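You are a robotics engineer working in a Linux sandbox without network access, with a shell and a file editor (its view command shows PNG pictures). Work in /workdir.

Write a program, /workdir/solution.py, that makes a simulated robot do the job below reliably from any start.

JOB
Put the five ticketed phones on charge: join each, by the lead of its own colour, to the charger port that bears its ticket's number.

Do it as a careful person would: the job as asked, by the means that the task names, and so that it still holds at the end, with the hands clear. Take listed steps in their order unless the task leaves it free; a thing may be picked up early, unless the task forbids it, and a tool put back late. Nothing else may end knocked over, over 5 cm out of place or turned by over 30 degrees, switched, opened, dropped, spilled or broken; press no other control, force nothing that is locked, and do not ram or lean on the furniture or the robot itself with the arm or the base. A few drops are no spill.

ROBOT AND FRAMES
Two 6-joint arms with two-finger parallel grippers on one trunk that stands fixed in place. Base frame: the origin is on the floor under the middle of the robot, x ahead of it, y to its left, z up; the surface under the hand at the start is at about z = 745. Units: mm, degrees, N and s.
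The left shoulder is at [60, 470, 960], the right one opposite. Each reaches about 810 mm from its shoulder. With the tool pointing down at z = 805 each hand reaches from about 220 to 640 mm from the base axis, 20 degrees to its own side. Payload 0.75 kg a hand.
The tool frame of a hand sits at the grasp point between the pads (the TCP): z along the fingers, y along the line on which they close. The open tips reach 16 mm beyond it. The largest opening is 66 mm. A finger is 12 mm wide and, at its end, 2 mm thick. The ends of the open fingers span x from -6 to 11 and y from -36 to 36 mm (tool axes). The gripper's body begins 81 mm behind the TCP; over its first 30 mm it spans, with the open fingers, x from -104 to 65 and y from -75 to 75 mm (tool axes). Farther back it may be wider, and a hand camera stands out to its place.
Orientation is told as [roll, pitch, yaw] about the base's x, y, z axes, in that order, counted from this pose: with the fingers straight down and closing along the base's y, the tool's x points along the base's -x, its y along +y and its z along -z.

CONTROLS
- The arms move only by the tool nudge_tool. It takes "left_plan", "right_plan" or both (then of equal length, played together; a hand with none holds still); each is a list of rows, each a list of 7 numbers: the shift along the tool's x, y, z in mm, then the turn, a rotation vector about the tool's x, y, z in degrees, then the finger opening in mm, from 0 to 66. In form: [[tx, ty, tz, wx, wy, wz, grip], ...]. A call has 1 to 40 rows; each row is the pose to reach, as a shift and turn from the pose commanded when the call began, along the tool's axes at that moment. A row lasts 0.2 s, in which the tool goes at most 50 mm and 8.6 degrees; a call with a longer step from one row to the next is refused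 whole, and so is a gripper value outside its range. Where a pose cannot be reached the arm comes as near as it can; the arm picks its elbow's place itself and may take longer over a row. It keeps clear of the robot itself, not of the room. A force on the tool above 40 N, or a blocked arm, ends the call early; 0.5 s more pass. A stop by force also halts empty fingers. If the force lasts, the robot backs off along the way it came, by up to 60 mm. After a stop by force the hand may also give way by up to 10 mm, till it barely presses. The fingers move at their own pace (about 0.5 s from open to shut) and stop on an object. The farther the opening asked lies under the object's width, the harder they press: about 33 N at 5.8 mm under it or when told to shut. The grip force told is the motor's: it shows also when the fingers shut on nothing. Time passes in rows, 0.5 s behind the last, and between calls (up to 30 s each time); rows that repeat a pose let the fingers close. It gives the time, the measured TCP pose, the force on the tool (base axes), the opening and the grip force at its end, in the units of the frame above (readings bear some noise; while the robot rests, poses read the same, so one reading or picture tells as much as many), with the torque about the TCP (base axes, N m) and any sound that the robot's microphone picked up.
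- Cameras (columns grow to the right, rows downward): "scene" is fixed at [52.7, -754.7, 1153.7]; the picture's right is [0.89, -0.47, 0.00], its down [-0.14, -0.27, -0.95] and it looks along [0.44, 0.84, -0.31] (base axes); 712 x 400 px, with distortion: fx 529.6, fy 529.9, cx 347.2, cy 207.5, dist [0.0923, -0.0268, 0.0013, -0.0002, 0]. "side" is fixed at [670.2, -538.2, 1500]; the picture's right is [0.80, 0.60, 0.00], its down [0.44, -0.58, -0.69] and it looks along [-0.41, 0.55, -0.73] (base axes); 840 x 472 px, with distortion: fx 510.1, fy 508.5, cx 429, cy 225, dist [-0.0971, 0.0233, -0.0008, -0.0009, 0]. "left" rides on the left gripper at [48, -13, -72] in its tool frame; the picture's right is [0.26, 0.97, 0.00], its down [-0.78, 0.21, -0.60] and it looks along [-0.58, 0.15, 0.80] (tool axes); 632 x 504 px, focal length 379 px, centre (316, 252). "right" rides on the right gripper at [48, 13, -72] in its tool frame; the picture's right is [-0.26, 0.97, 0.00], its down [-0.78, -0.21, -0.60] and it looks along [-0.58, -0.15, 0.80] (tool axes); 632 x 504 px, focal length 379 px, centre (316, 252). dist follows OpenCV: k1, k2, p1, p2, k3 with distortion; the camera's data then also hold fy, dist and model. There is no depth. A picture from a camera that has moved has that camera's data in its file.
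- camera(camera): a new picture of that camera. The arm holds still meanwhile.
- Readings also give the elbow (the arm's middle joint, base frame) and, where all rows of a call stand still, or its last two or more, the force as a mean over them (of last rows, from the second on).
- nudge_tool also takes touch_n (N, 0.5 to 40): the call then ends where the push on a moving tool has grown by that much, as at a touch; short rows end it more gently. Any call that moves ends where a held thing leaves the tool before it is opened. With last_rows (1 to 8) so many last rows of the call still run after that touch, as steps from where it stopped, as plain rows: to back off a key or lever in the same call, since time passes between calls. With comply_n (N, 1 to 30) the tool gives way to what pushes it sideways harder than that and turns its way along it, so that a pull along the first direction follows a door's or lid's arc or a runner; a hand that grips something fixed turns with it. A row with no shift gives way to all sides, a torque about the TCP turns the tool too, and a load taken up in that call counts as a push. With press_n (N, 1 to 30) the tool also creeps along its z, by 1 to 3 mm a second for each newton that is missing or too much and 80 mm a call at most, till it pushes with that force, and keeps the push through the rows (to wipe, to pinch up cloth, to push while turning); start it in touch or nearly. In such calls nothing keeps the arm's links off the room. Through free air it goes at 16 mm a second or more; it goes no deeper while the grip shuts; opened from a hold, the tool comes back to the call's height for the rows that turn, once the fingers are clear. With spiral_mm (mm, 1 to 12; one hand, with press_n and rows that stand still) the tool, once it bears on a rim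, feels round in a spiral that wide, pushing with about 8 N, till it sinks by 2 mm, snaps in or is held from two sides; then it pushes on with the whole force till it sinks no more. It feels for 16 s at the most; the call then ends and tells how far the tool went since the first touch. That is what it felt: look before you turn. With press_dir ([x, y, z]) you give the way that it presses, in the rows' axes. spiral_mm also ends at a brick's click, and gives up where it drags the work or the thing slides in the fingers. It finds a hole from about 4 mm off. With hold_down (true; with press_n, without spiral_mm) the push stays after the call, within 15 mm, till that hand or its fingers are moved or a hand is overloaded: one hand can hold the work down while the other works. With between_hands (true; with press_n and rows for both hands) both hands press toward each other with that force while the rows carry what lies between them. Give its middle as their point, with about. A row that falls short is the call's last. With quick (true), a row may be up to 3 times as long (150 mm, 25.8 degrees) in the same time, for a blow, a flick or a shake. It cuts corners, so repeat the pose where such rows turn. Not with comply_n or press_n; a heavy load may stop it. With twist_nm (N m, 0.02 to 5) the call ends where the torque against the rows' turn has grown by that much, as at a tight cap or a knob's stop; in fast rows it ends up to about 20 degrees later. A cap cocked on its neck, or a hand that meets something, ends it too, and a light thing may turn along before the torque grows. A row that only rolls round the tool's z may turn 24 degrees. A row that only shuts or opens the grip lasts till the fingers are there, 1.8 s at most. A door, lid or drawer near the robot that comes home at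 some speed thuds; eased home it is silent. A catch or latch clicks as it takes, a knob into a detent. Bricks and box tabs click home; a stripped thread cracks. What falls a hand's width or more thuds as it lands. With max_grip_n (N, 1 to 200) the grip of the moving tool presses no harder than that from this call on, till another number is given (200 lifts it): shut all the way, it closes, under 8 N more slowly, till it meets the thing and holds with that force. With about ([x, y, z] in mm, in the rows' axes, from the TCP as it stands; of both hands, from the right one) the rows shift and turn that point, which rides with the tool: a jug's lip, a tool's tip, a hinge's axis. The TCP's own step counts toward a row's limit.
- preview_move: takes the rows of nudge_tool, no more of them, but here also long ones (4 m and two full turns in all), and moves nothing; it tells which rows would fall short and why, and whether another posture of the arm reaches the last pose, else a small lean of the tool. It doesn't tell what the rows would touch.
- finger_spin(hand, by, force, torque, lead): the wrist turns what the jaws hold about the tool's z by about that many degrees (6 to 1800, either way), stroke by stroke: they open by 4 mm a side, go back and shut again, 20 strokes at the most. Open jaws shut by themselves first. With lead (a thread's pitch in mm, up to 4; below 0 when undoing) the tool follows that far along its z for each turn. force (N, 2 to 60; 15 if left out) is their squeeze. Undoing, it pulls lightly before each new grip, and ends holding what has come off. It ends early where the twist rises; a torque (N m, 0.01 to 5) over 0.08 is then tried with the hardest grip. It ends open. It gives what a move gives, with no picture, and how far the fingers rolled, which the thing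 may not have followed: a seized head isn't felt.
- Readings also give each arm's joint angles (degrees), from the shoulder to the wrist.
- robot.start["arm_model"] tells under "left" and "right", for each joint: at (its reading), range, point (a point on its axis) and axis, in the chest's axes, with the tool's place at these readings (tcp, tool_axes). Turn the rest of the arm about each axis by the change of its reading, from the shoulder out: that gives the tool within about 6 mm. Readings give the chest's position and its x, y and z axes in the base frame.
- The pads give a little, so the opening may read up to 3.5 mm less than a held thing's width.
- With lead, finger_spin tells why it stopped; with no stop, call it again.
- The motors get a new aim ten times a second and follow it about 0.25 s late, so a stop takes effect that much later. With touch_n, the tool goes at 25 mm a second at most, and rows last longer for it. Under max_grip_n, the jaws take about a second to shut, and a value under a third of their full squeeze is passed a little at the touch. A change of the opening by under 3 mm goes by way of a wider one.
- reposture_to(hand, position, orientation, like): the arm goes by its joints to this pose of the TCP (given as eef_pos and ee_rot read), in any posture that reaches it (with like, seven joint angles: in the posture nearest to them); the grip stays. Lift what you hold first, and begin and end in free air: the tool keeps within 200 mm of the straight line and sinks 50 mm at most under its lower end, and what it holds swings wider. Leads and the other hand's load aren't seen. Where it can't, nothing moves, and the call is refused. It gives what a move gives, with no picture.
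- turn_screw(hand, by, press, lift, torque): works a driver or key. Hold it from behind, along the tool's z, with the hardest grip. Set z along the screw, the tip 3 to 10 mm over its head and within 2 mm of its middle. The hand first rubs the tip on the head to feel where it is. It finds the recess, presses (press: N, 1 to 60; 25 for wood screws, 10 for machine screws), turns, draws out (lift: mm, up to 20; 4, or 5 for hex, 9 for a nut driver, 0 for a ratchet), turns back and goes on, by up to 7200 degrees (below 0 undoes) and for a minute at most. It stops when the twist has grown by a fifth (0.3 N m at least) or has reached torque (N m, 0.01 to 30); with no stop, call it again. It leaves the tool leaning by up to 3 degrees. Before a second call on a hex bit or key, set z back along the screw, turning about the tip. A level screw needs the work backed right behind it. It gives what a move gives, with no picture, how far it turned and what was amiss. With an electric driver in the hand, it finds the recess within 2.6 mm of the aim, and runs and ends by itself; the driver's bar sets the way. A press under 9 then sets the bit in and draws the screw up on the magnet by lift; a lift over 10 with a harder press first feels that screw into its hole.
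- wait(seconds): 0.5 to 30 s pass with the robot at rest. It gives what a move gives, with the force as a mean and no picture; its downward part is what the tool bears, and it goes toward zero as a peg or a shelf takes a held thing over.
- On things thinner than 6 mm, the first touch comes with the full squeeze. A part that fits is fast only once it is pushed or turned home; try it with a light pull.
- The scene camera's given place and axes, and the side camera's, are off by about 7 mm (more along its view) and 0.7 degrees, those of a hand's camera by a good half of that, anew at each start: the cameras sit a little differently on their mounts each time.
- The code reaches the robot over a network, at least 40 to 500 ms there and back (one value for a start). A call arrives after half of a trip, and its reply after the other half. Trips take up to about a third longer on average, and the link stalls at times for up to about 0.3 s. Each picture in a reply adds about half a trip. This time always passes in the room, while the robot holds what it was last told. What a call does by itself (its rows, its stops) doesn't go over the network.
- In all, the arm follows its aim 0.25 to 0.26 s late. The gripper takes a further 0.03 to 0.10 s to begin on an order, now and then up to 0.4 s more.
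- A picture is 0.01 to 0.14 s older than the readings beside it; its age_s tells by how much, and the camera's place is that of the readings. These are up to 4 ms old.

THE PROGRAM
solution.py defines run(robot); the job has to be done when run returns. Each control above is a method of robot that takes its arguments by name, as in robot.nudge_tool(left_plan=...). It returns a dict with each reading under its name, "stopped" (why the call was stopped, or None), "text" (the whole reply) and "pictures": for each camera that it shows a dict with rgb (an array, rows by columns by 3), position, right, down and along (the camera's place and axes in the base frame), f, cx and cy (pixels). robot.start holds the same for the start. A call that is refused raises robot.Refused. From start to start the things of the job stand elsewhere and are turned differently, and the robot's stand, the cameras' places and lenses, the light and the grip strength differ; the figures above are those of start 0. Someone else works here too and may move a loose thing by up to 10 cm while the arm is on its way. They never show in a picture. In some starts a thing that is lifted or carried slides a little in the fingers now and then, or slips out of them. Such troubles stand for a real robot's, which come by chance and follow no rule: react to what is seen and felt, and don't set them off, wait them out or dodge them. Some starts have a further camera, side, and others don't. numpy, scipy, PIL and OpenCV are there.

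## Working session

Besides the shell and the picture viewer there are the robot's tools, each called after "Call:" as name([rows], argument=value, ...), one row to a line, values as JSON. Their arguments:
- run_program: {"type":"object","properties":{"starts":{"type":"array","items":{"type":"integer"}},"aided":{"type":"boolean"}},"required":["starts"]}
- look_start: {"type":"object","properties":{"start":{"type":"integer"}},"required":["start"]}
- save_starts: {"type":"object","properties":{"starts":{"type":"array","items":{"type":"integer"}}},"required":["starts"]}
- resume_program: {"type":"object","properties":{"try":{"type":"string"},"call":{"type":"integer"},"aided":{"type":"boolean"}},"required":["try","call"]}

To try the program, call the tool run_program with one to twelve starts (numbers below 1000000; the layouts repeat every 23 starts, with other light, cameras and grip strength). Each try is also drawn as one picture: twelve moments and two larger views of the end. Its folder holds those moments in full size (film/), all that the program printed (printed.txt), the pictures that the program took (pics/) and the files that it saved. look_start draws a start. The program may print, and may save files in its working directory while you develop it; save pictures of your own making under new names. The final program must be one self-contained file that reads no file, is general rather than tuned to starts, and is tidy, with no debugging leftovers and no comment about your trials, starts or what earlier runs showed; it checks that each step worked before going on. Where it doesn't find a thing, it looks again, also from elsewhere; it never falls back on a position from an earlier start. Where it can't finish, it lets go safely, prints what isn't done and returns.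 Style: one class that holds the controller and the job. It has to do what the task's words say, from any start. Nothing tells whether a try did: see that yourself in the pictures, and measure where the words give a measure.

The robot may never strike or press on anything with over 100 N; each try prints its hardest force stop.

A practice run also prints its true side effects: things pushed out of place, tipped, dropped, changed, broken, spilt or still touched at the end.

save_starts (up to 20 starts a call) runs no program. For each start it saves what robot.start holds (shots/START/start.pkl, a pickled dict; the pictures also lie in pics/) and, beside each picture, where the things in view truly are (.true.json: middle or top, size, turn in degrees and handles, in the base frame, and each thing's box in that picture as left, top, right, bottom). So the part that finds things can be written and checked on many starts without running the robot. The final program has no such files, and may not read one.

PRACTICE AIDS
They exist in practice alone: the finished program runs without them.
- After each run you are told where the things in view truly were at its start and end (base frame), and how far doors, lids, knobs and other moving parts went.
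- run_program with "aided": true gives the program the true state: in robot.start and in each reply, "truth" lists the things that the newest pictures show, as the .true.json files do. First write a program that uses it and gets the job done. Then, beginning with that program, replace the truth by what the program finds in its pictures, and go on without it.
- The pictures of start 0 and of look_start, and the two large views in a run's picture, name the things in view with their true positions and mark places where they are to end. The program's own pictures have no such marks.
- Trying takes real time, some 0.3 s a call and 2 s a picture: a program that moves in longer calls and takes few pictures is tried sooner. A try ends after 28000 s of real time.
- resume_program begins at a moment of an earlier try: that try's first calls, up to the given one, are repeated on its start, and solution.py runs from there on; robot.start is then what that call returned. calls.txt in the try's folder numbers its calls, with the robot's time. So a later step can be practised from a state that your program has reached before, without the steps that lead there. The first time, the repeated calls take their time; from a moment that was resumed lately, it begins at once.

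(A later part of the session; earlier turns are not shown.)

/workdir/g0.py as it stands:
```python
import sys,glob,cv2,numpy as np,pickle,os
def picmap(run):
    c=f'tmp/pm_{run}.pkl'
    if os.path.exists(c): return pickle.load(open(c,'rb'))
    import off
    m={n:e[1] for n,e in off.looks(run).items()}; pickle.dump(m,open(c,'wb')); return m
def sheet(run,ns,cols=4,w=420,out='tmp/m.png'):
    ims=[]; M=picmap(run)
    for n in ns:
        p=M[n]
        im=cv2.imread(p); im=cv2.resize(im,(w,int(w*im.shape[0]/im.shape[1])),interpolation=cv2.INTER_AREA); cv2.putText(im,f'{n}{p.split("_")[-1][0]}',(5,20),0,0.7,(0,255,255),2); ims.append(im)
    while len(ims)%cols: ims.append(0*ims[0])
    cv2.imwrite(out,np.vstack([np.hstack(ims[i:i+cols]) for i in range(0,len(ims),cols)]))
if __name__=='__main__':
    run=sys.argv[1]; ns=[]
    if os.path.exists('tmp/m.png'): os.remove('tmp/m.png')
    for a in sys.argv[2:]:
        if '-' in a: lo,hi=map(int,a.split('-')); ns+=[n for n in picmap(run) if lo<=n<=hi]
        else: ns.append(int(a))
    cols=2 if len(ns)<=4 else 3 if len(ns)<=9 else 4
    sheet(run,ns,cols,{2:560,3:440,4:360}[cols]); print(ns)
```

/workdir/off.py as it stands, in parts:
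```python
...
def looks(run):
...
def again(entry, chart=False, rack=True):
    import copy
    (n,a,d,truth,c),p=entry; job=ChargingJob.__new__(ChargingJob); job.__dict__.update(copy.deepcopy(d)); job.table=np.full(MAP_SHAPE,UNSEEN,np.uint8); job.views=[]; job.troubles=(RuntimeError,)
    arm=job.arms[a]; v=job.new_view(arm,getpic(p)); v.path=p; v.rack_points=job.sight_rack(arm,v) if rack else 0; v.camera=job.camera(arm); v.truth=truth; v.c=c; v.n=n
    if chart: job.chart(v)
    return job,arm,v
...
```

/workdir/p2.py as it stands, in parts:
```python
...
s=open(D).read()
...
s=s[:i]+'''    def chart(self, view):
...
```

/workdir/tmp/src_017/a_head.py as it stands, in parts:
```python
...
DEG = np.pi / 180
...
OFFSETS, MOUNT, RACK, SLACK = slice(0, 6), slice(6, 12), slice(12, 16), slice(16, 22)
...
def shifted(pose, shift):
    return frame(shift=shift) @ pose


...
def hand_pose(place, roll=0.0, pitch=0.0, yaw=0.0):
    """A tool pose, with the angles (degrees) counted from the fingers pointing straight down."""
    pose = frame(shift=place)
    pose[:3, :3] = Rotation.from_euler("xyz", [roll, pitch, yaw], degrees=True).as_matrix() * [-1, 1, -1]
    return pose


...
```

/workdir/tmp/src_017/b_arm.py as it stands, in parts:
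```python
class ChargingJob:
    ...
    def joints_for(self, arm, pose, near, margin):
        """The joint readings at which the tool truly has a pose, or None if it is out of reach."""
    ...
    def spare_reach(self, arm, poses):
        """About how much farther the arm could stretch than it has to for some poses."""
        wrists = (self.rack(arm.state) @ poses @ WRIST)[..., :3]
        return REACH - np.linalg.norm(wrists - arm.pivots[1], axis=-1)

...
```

```bash
cd /workdir && cat > k3.py <<'EOF'
from off import *
L=looks('017_start11')
job,arm,v=again(L[180]); print('now',arm.joints/DEG)
g=hand_pose((-131.1,-23.4,20.5),0,-18,69)
for dz in (0,8,12,20,40,60,85):
    q=job.joints_for(arm,shifted(g,(0,0,dz)),arm.joints,-1); print(dz,q if q is None else q/DEG,job.spare_reach(arm,shifted(g,(0,0,dz))))
for dy in (0,5,10,20,30,40,60):
    for dz in (0,60):
        p=shifted(g,(0,dy,dz)); q=job.joints_for(arm,p,arm.joints,-1); print('dy',dy,dz,q if q is None else q/DEG,job.spare_reach(arm,p))
print(arm.state[OFFSETS]/DEG)
EOF
python k3.py; grep -n "" runs/017_start11/calls.txt | sed -n 180,190p | cut -c1-200
```

```text
now [ 60.03  66.39  24.65 -17.25 100.36 126.26]
0 [ 58.68  66.63  37.33 -17.48  88.41 127.8 ] -2.0891105599600905
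8 [ 58.68  65.83  37.37 -17.47  89.14 127.61] -2.0566303627909974
12 [ 58.68  65.45  37.35 -17.47  89.53 127.51] -2.0810633734272415
20 [ 58.68  64.73  37.24 -17.46  90.33 127.3 ] -2.2112587756703306
40 [ 58.68  63.12  36.57 -17.46  92.54 126.73] -3.010576529454056
60 [ 58.68  61.83  35.27 -17.49  95.04 126.08] -4.48432312913917
85 [ 58.68  60.75  32.61 -17.58  98.66 125.14] -7.267072526223046
dy 0 0 [ 58.68  66.63  37.33 -17.48  88.41 127.8 ] -2.0891105599600905
dy 0 60 [ 58.68  61.83  35.27 -17.49  95.04 126.08] -4.48432312913917
dy 5 0 [ 58.42  64.98  40.66 -17.56  86.71 127.98] 2.130579006607263
dy 5 60 [ 58.42  60.04  38.82 -17.52  93.28 126.27] -0.2818144456639402
dy 10 0 [ 58.15  63.52  43.63 -17.65  85.19 128.11] 6.337900058099308
dy 10 60 [ 58.15  58.45  41.96 -17.56  91.71 126.41] 3.908129434100829
dy 20 0 [ 57.61  60.93  48.89 -17.84  82.48 128.3 ] 14.71434815076816
dy 20 60 [ 57.61  55.66  47.44 -17.67  88.97 126.58] 12.249226341337817
dy 30 0 [ 57.05  58.66  53.49 -18.06  80.09 128.4 ] 23.037984707312035
dy 30 60 [ 57.05  53.25  52.17 -17.81  86.6  126.64] 20.53670297020551
dy 40 0 [ 56.48  56.63  57.63 -18.29  77.92 128.44] 31.306440821386673
dy 40 60 [ 56.48  51.07  56.41 -17.97  84.46 126.64] 28.76817545556139
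dy 60 0 [ 55.28  53.04  64.94 -18.81  74.05 128.4 ] 47.66769572261728
dy 60 60 [ 55.28  47.23  63.85 -18.34  80.69 126.49] 45.052936467968834
[-0.72 -0.17  0.05  2.97 -1.39  0.59]
180:180 320.7 s camera
181:181 322.9 s nudge_tool
182:182 325.7 s nudge_tool
183:183 326.9 s nudge_tool
184:184 328.2 s nudge_tool
185:185 329.3 s nudge_tool
186:186 330.7 s nudge_tool
187:187 334.1 s nudge_tool
188:188 335.5 s nudge_tool
189:189 337.0 s nudge_tool
190:190 338.4 s nudge_tool
```

```bash
cd /workdir && python g0.py 017_start11 159 176 178 180; ls runs/017_start11/film
```

```text
00_0s.png
01_25s.png
02_43s.png
03_77s.png
04_100s.png
05_126s.png
06_152s.png
07_193s.png
08_246s.png
09_308s.png
10_363s.png
11_429s.pngTraceback (most recent call last):
  File "/workdir/g0.py", line 21, in <module>
    sheet(run,ns,cols,{2:560,3:440,4:360}[cols]); print(ns)
    ~~~~~^^^^^^^^^^^^^^^^^^^^^^^^^^^^^^^^^^^^^^^
  File "/workdir/g0.py", line 10, in sheet
    p=M[n]
      ~^^^
KeyError: 159
```

View /workdir/tmp/m.png

```text
The path /workdir/tmp/m.png does not exist. Please provide a valid path.
```

```bash
cd /workdir && python g0.py 017_start11 172-181
```

```text
[176, 178, 180]
```

View /workdir/tmp/m.png

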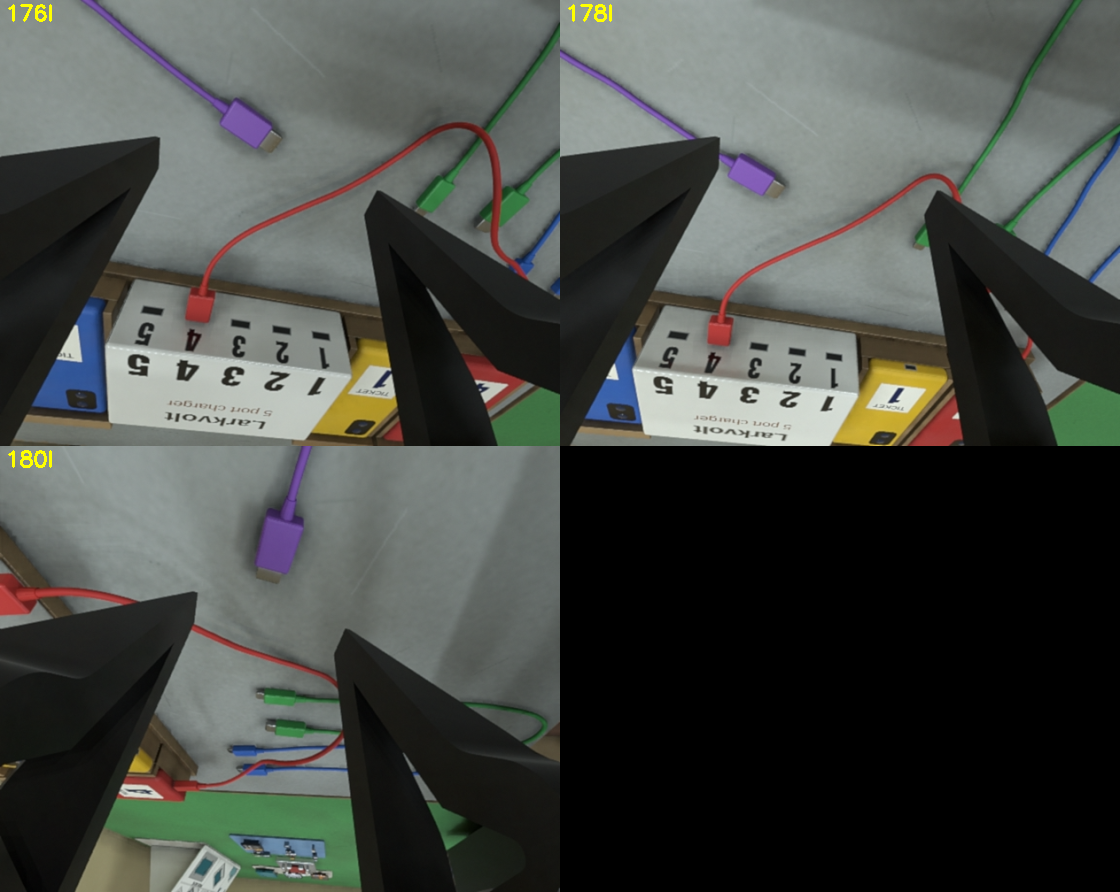

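```bash
cd /workdir && python - <<'EOF'
import re,glob,numpy as np
rows=[]
for f in sorted(glob.glob('runs/017_start*/notes.txt')):
    L=open(f).read().split('\n')
    for i,l in enumerate(L):
        if l.startswith(' grip 1 ->'):
            j=i+1; first=None; seq=[]
            while not L[j].startswith((' grip 0','SETBACK')) and j<len(L)-2:
                seq.append(L[j]); j+=1
            st=[float(re.search(r'settled (\S+)',s)[1]) for s in seq if 'settled' in s]
            F=[[float(x) for x in re.search(r'F \[(.*?)\]',s)[1].split()] for s in seq if ' F [' in s]
            g=[k for k,s in enumerate(seq) if s.startswith(' grip')]
            Fg=[float(x) for x in re.search(r'F \[(.*?)\]',seq[g[0]])[1].split()] if g else None
            goal=re.search(r'goal (.*)',L[i-1])
            rows.append((f[9:17],i,st,Fg,L[j][:60],goal and goal[1]))
a=np.array([r[2][0] for r in rows if r[2]]); print(len(a),np.percentile(a,[0,5,25,50,75,95,100]))
b=np.array([r[2][1] for r in rows if len(r[2])>1]); print(np.percentile(b,[0,5,25,50,75,95,100]))
for r in rows:
    if 'SETBACK' in r[4] or (r[3] and r[3][2]>5) or r[2][0]<-3: print(r)
EOF
```

```text
226 [-5.    -2.975 -0.8    0.1    1.2    2.075  4.4  ]
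[-5.8   -1.275 -0.5   -0.     0.5    4.775 14.7  ]
('start1/n', 658, [-4.7, -0.2], [-1.2, -1.1, 1.0], ' grip 0 -> 11.3 31.2 F [-1.1 -3.9  0.9]', '[-184.5 -150.2   20.7] [  0.  -25.  -90.9]')
('start10/', 515, [-3.7, -0.6], [-1.7, -4.3, 1.5], ' grip 0 -> 11.6 25.0 F [0.5 0.5 3.8]', '[-159.1 -221.4   20.7] [  0.  -25.  -85.2]')
('start11/', 257, [-3.7, -1.1], [0.6, -0.3, 1.4], ' grip 0 -> 16.1 24.0 F [-0.8  2.5  3.5]', '[-180.4  -39.2   20.5] [  0.  -18.   78.7]')
('start11/', 291, [-4.5, 7.1], [-7.9, 5.8, 18.0], "SETBACK large purple RuntimeError('the fingers came down on ", '[-131.1  -23.4   20.5] [  0. -18.  69.]')
('start2/n', 826, [-3.5, -0.4], [0.1, 2.2, 5.7], ' grip 0 -> 11.8 23.2 F [-0.5 -3.9  1.6]', '[-205.7  -75.5   20.7] [  0.  -25.  -61.7]')
('start3/n', 125, [0.4, 6.7], [1.8, 0.3, 2.6], "SETBACK small blue RuntimeError('the fingers came down on so", '[-193.6 -238.3   20.9] [  0.  -33.  101.1]')
('start3/n', 152, [-0.3, 6.5], [0.9, -0.4, 4.2], "SETBACK small blue RuntimeError('the fingers came down on so", '[-205.5 -235.5   20.4] [ -0.  -18.   86.9]')
('start4/n', 761, [-0.3, 14.7], [1.5, -0.6, -2.2], "SETBACK large blue RuntimeError('the fingers came down on so", '[-160.6 -517.8   20.8] [  0.  -33.   91.5]')
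('start5/n', 769, [-5.0, -1.7], [-0.2, 1.4, 0.9], ' grip 0 -> 16.1 25.5 F [-0.9  5.5  4.4]', '[-198.3  -53.1   20.5] [ -0.  -18.   77.7]')
('start5/n', 905, [-3.5, 6.5], [0.5, 2.4, 1.4], "SETBACK small blue RuntimeError('the fingers came down on so", '[-182.3  -95.3   20.8] [  0.  -33.  -62.6]')
('start6/n', 622, [0.6, 4.1], [-2.3, 0.7, 2.0], "SETBACK large yellow RuntimeError('the fingers came down on ", '[ -59.  -310.5   20.7] [ -0.  -33.  -44.7]')
('start6/n', 805, [-3.7, 6.2], [-1.3, -1.6, 0.5], "SETBACK large yellow RuntimeError('the fingers came down on ", '[-103.   -99.3   22.7] [  0.  -33.   15.2]')
('start6/n', 1073, [2.3, 7.4], [-1.1, 1.8, 0.9], "SETBACK large yellow RuntimeError('the fingers came down on ", '[-194.5  116.6   20.5] [ -0. -18. -36.]')
('start7/n', 220, [-3.6, 0.3], [-1.0, -0.8, 0.4], ' grip 0 -> 11.3 33.2 F [-1.6 -2.7  0.5]', '[-152.1  -48.6   18.4] [  0.   0. -92.]')
('start7/n', 632, [-1.1, 7.9], [-0.2, -1.5, 1.2], "SETBACK large purple RuntimeError('the fingers came down on ", '[-233.8   41.9   20.7] [  0.  -33.   67.1]')
('start7/n', 696, [4.4, 7.5], [0.4, -1.4, 2.4], "SETBACK large purple RuntimeError('the fingers came down on ", '[-221.4   32.    20.7] [  0.  -33.   53.3]')
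('start7/n', 723, [0.8, 7.6], [-1.2, 1.6, 2.7], "SETBACK large purple RuntimeError('the fingers came down on ", '[-228.2   44.    20.7] [  0.  -25.   69.8]')
('start8/n', 331, [-3.4, 0.8], [-1.0, 0.2, 0.2], ' grip 0 -> 15.8 33.4 F [ 0.1 -0.1  0.6]', '[-183.9  -27.    20.8] [  0.  -33.   59.9]')
('start9/n', 788, [-2.3, 5.0], [-1.0, 0.3, 1.3], "SETBACK small yellow RuntimeError('the fingers came down on ", '[-188.9  -18.7   21.8] [  0.  -33.   53.7]')
('start9/n', 944, [-2.5, 3.4], [-0.7, 1.3, 8.9], ' grip 0 -> 0.0 18.2 F [-2.  -2.4  3.2]', '[-141.9  -28.6   16.9] [  0.    0.  -80.8]')
('start9/n', 1147, [0.7, 10.1], [0.7, -4.0, -0.8], "SETBACK small yellow RuntimeError('the fingers came down on ", '[-230.5 -169.6   20.8] [  0.  -33.  -41.5]')
```

```bash
cd /workdir && grep -E "ORDER|SETBACK|TRIED| leg | spot | found |INSPECTED|DRAPED|pop|grip 0" runs/017_start6/notes.txt | cut -c1-170 | awk '/large yellow/{p=1} p'
```

```text
ORDER ['small blue', 'large blue', 'large red', 'small red', 'small purple', 'large purple', 'small green', 'large green', 'large yellow', 'small yellow']
 found small blue [-66.1 239.5   2.7] [  2.   -1.4 -30.3] TRUE [-66.4 239.6   4. ] yaw -30.0 tilt 90 z[0. 8.]
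 leg left relay cost 5.2 grip 0.7 [-8.5  0.  14.4] [0. 0. 0.] 26.37884636601641 body cpu 0.3
 spot [-135.  -80.    0.] [  0.   0. -60.] cpu 0.1
 grip 0 -> 11.4 32.8 F [-2.5  0.2  1.9]
 spot [-185.  -90.    0.] [  0.   0. -45.] cpu 0.1
TRIED small blue False t105
 found small blue [-184.6  -91.1    3.2] [  0.8  -0.6 -60.8] TRUE [-185.8  -91.7    4. ] yaw -61.0 tilt 88 z[0. 9.]
 leg right direct cost 0.3 grip 0.3 [-15.3   0.   16.9] [  0. -25.   0.] 26.272977503260535 body cpu 0.2
 grip 0 -> 11.5 33.4 F [-1.7 -3.2  1.7]
TRIED small blue True t177
 found large blue [-81.6 230.2   3.2] [ 0.1 -0.1 55.6] TRUE [-82.3 230.    4. ] yaw 56.0 tilt 90 z[0. 9.]
 leg left direct cost 0.3 grip 0.1 [-17.4   0.   16.4] [  0. -33.   0.] 30.71275000707331 body cpu 0.1
 grip 0 -> 15.9 32.9 F [1.9 0.  0. ]
TRIED large blue True t245
 found large red [-37.3  19.8   5. ] [0.8 0.3 0.9] TRUE [-37.6  20.    4. ] yaw 0.0 tilt 90 z[0. 9.]
 leg left direct cost 0.1 grip 0.1 [-17.4   0.   16.4] [  0. -33.   0.] 30.774484351994936 body cpu 0.1
 grip 0 -> 15.9 32.5 F [-0.8  1.7  0.7]
TRIED large red True t305
 found small red [-38.6 -32.    7.5] [  0.1 -10.5   8.9] TRUE [-38.4 -31.6   4. ] yaw 9.0 tilt 90 z[0. 8.]
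 leg left direct cost 0.3 grip 0.3 [-15.3   0.   17. ] [  0. -25.   0.] 26.21165769519937 body cpu 0.2
 grip 0 -> 11.6 33.1 F [-1.1 -2.5  5.2]
TRIED small red True t368
 found small purple [ -87.5 -223.4    3.2] [ 0.2 -0.9 -2.3] TRUE [ -88.3 -223.5    4. ] yaw -3.0 tilt 90 z[0. 8.]
 leg right direct cost 0.1 grip 0.1 [-17.8   0.   16.9] [  0. -33.   0.] 26.22172627789089 body cpu 0.2
 grip 0 -> 11.4 33.2 F [ 0.3 -0.8  1.7]
TRIED small purple True t428
 found large purple [ -63.7 -176.7    4. ] [-0.5  0.7 -3.2] TRUE [ -63.6 -176.6    4. ] yaw -4.0 tilt 90 z[0. 9.]
 leg right relay cost 4.6 grip 0.1 [-17.4   0.   16.4] [  0. -33.   0.] 30.746152015073136 body cpu 0.1
 spot [-225.  -90.    0.] [ 0.   0.  21.5] cpu 0.1
 grip 0 -> 15.9 33.2 F [-1.2 -0.7  1.7]
 spot [-135.  -10.    0.] [ 0.   0.  43.9] cpu 0.1
TRIED large purple False t465
 found large purple [-135.2  -11.6    4.7] [-0.1  1.5 47.8] TRUE [-135.3  -11.7    5. ] yaw 48.0 tilt 89 z[ 0. 10.]
 leg left direct cost 0.1 grip 0.1 [-17.4   0.   16.4] [  0. -33.   0.] 30.710443441865955 body cpu 0.1
 grip 0 -> 15.5 32.7 F [-0.5  3.6 -0.2]
TRIED large purple True t532
 found small green [-115.    66.4    4.2] [-0.3 -1.6 30.3] TRUE [-115.4   66.4    4. ] yaw 30.0 tilt 87 z[0. 9.]
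 leg right direct cost 0.1 grip 0.1 [-17.8   0.   16.9] [  0. -33.   0.] 26.230190817374314 body cpu 0.1
 grip 0 -> 11.4 32.2 F [ 0.6 -0.1  0.5]
TRIED small green True t601
 found large green [-141.8  114.9    6.4] [-0.6 -8.4 64.8] TRUE [-142.6  115.7    4. ] yaw 66.0 tilt 90 z[0. 9.]
 leg left direct cost 0.1 grip 0.1 [-17.4   0.   16.4] [  0. -33.   0.] 30.755124493967784 body cpu 0.1
 grip 0 -> 16.0 33.3 F [ 0.4 -0.2  1.8]
TRIED large green True t676
 found large yellow [ -41.6 -327.8    3.5] [  1.3  -1.  -44.8] TRUE [ -42. -328.    4.] yaw -45.0 tilt 90 z[0. 9.]
 leg right relay cost 8.5 grip 4.0 [-20.8   0.   16.3] [  0. -33.   0.] 24.827651665647785 body cpu 0.1
 leg right relay cost 8.8 grip 4.3 [-23.8   0.   16.3] [  0. -33.   0.] 30.827651665647785 body cpu 0.1
 spot [-125.    0.    0.] [ 0.   0.  48.9] cpu 0.0
SETBACK large yellow RuntimeError('the fingers came down on something')
TRIED large yellow False t716
 found large yellow [ -30.8 -323.7    3.6] [  0.5   0.  -56.9] TRUE [ -31.4 -324.1    4. ] yaw -57.0 tilt 90 z[0. 9.]
 leg right relay cost 18.6 grip 14.1 [-119.6   -7.8   12.5] [ 0.   0.  15.9] 15 CABLE cpu 0.1
 leg right relay cost 16.7 grip 12.2 [-128.9  -11.    12.5] [ 0.   0.  15.9] 15 CABLE cpu 0.1
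 grip 0 -> 0.0 25.9 F [ 0.1 -1.6 13.9]
SETBACK large yellow RuntimeError('the fingers did not close on it alone')
TRIED large yellow False t748
 found large yellow [ -29.4 -322.3    5.2] [  0.3   1.  -50.7] TRUE [ -29.6 -322.5    4. ] yaw -50.0 tilt 90 z[0. 9.]
 leg right relay cost 12.7 grip 8.2 [-130.8   -0.7   12.5] [0.  0.  3.2] 15 CABLE cpu 0.1
 leg right relay cost 17.9 grip 13.4 [-36.7  -2.6  14.9] [  0.  -25.   12.7] 15 CABLE cpu 0.1
 grip 0 -> 1.6 33.0 F [3.6 1.2 5.9]
 spot [-115. -300.    0.] [  0.    0.  -44.4] cpu 0.1
TRIED large yellow False t788
 found large yellow [-101.5 -316.3    3.2] [  0.4   0.5 -62.8] TRUE [-102.2 -316.5    5. ] yaw -63.0 tilt 90 z[0. 9.]
 leg right relay cost 8.9 grip 2.4 [-24.5   0.   16.4] [  0. -25.   0.] 24.740737069086393 body cpu 0.1
 leg right relay cost 8.9 grip 2.4 [-26.9   0.   16.4] [  0. -33.   0.] 24.740737069086393 body cpu 0.1
 spot [-175.  -20.    0.] [ 0.   0.  21.9] cpu 0.0
 grip 0 -> 15.8 33.2 F [-2.7 -1.6  0.4]
 spot [-175.  -20.    0.] [ 0.   0.  21.3] cpu 0.0
TRIED large yellow False t842
 found large yellow [-178.2  -16.5   13.1] [ 95.8 -13.9  54.3] TRUE [-175.9  -25.5   13. ] yaw -17.0 tilt 105 z[ 0. 26.]
 leg left relay cost 5.9 grip 2.9 [-18.3   0.   12.4] [  0. -33.   0.] 24.104900546367254 body cpu 0.1
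 leg left relay cost 4.0 grip 1.0 [-21.3   0.   12.4] [  0. -33.   0.] 24.104900546367254 body cpu 0.1
 spot [-225.  -50.    0.] [ 0.   0.  44.8] cpu 0.1
 grip 0 -> 8.1 33.4 F [ 1.3 -3.3 -0.1]
SETBACK large yellow RuntimeError('there is no room to lay it down')
 spot [-95. -90.   0.] [ 0.   0.  44.6] cpu 9.1
TRIED large yellow False t913
 found large yellow [-82.7 -94.7   3.7] [ 1.  -1.7 13.2] TRUE [-103.2  -98.9    9. ] yaw 193.0 tilt 90 z[ 0. 19.]
 leg right relay cost 11.1 grip 0.6 [-20.9   0.   16.3] [  0. -33.   0.] 30.799880762594068 body cpu 1.1
 spot [-225.  -50.    0.] [ 0.   0.  25.9] cpu 0.1
SETBACK large yellow RuntimeError('the fingers came down on something')
TRIED large yellow False t966
 found large yellow [-95.7 -78.1   7.4] [-0.1 -7.8 36.7] TRUE [-109.7  -88.1    7. ] yaw 217.0 tilt 99 z[ 0. 14.]
 leg right relay cost 12.0 grip 1.5 [-18.6   0.   16.4] [  0. -25.   0.] 24.705251121552656 body cpu 0.1
 spot [-225.  -50.    0.] [ 0.   0.  44.7] cpu 0.1
 grip 0 -> 15.7 33.2 F [ 2.   2.  -0.5]
 spot [-225.  -50.    0.] [ 0.   0.  44.4] cpu 0.1
TRIED large yellow False t1020
 found small yellow [ -98.9 -311.1    3.1] [  0.7   1.3 -52.8] TRUE [ -98.7 -311.     4. ] yaw -53.0 tilt 90 z[0. 8.]
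 leg right relay cost 4.6 grip 0.1 [-17.7   0.   16.9] [  0. -33.   0.] 26.258881290014678 body cpu 0.2
 spot [-145.   20.    0.] [ 0.   0.  41.8] cpu 0.1
 grip 0 -> 11.4 33.3 F [-1.  -1.   0.2]
 spot [-145.   10.    0.] [ 0.  0. 38.] cpu 0.1
TRIED small yellow False t1066
 found small yellow [-151.3    9.5    3.6] [-0.5  0.5 77. ] TRUE [-152.7    9.5    5. ] yaw 75.0 tilt 82 z[-1. 11.]
 leg left direct cost 0.3 grip 0.3 [-15.3   0.   16.9] [  0. -25.   0.] 26.244984933404275 body cpu 0.3
 grip 0 -> 11.4 32.9 F [-1.9  2.5  0. ]
TRIED small yellow True t1135
 found large yellow [-159.1  -19.7    3.7] [ -0.2  10.4 138.8] TRUE [-161.4  -19.5    8. ] yaw 139.0 tilt 80 z[ 0. 16.]
 leg left relay cost 5.1 grip 2.1 [-16.5   0.   14.1] [  0.   0. 180.] 30.71800717821512 body cpu 0.7
 leg left relay cost 5.2 grip 2.2 [-16.5   0.   14.1] [  0.   0. 180.] 30.71800717821512 body cpu 1.0
 spot [-145.  190.    0.] [ 0.  0. 60.] cpu 0.1
 grip 0 -> 15.8 33.1 F [ 1.1 -1.5  0.3]
 spot [-115.  180.    0.] [ 0.  0. 60.] cpu 0.1
TRIED large yellow False t1183
 found large yellow [-128.2  135.9    7.9] [90.7 13.9 90.9] TRUE [-137.4  128.    10. ] yaw 180.0 tilt 75 z[-2. 23.]
 leg left relay cost 8.4 grip 5.4 [-35.5  -3.1   8.2] [ 0.   0.  12.7] 15 CABLE cpu 0.2
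 leg left relay cost 5.8 grip 2.8 [-22.8   0.   12.6] [  0. -25.   0.] 22.92085598242724 body cpu 0.2
 spot [-105.  280.    0.] [ 0.  0. 60.] cpu 0.1
 grip 0 -> 7.8 33.1 F [-1.8  2.3  0.3]
SETBACK large yellow RuntimeError('something else came up with it')
 spot [-145.  170.    0.] [ 0.  0. 60.] cpu 0.1
TRIED large yellow False t1239
 found large yellow [-145.9   93.9    4.2] [  0.    3.5 -40. ] TRUE [-147.3   96.8   10. ] yaw -38.0 tilt 90 z[ 0. 19.]
 leg left direct cost 5.4 grip 5.1 [-13.    0.   16.1] [  0. -18.   0.] 30.7 body cpu 0.4
 leg left direct cost 4.4 grip 4.0 [-19.5   0.   16.1] [  0. -18.   0.] 30.7 body cpu 0.4
 grip 0 -> 17.9 33.3 F [-1.   1.7  3.4]
 spot [-185.  170.    0.] [  0.    0.  -18.3] cpu 0.1
TRIED large yellow False t1284
 found large yellow [-184.1  107.7    4.2] [  0.    3.5 -38. ] TRUE [-186.9  110.4    9. ] yaw -33.0 tilt 83 z[-1. 19.]
 leg left direct cost 1.5 grip 0.9 [-13.    0.   16.1] [  0. -18.   0.] 30.699999999999996 body cpu 0.4
SETBACK large yellow RuntimeError('the fingers came down on something')
TRIED large yellow False t1310
 found large yellow [-195.6  108.3    6.7] [ -2.    6.2 -25.8] TRUE [-196.3  108.6    8. ] yaw -24.0 tilt 79 z[-2. 17.]
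 leg left direct cost 1.3 grip 0.7 [-11.9   0.   16.2] [  0. -25.   0.] 30.894104923034515 body cpu 0.3
 grip 0 -> 15.8 33.3 F [-0.6  1.4  1.2]
SETBACK large yellow RuntimeError('it is not held as it should be')
 spot [-95.  10.   0.] [  0.    0.  -14.7] cpu 0.1
TRIED large yellow False t1355
 found large yellow [-92.4   1.    4.4] [   1.    20.2 -138.9] TRUE [-81.   10.7  10. ] yaw 34.0 tilt 67 z[-3. 23.]
 leg left relay cost 6.3 grip 3.3 [-5.5  0.  14.1] [0. 0. 0.] 30.793687452113364 body cpu 0.1
 leg left relay cost 4.7 grip 1.7 [-10.1   0.   16.2] [  0. -18.   0.] 24.793687452113364 body cpu 0.1
 spot [-105.  310.    0.] [  0.    0.  -50.6] cpu 0.1
 grip 0 -> 15.8 31.7 F [-2.6  2.4  1. ]
INSPECTED ['small green']
TRIED large yellow True t1475
 found small green [   0.4 -218.2   24.9] [-1.3 26.5 -6.7] TRUE [  -1.4 -218.4   40. ] yaw -9.0 tilt 91 z[35. 44.]
 leg right relay cost 4.2 grip 1.2 [-17.9   0.   17.1] [  0. -33.   0.] 26.317475290566446 body cpu 0.0
 spot [-105. -230.    0.] [  0.    0.  -10.1] cpu 0.0
 grip 0 -> 11.3 32.6 F [-4.1 -3.1  2.5]
 spot [-115. -220.    0.] [ 0.   0.  -7.3] cpu 0.1
    heard 778 ['heard: pop']
INSPECTED ['small green']
TRIED small green False t1537
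```

```bash
cd /workdir && grep -n "^CK" runs/017_start6/notes.txt | tail -16; python g0.py 017_start6 745-775
```

```text
705:CK 446 t788 ADVANCE large yellow
744:CK 470 t842 ADVANCE large yellow
788:CK 495 t913 ADVANCE large yellow
825:CK 515 t966 ADVANCE large yellow
863:CK 538 t1020 ADVANCE small yellow
894:CK 557 t1066 ADVANCE small yellow
949:CK 593 t1135 ADVANCE large yellow
986:CK 615 t1183 ADVANCE large yellow
1028:CK 639 t1239 ADVANCE large yellow
1062:CK 659 t1284 ADVANCE large yellow
1087:CK 671 t1310 ADVANCE large yellow
1126:CK 693 t1355 ADVANCE large yellow
1195:CK 741 t1438 INSPECT
1217:CK 760 t1475 ADVANCE small green
1253:CK 781 t1517 INSPECT
1267:CK 792 t1537 ADVANCE small green
[746, 748, 751, 753, 756, 758, 760, 762, 764, 766, 768]
```

View /workdir/tmp/m.png

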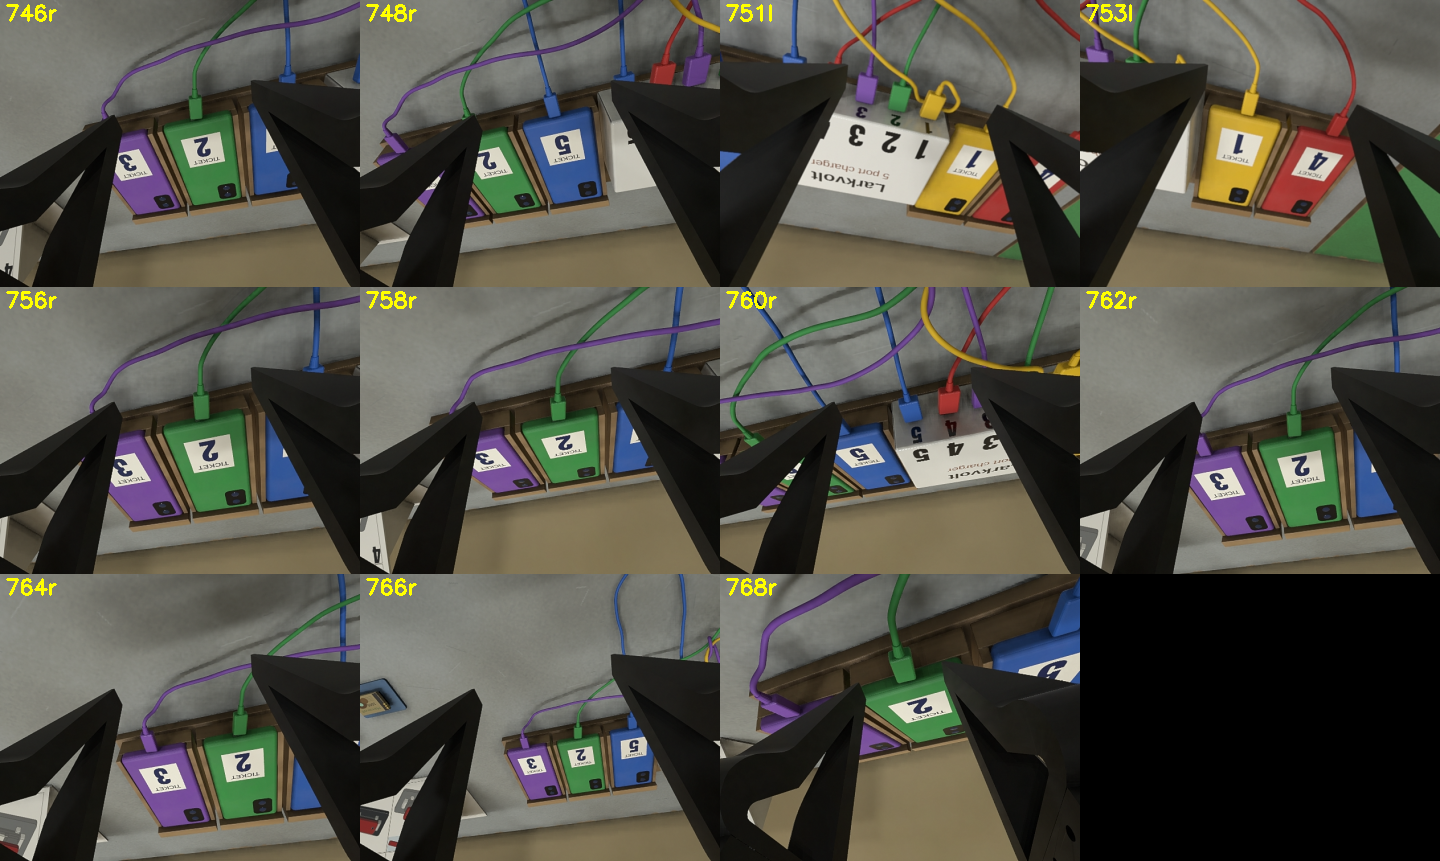

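```bash
cd /workdir && python g0.py 017_start6 392-505
```

```text
[394, 396, 399, 402, 411, 413, 415, 417, 428, 430, 432, 434, 448, 450, 452, 455, 458, 466, 473, 475, 477, 479, 481, 490, 498, 501, 504]
```

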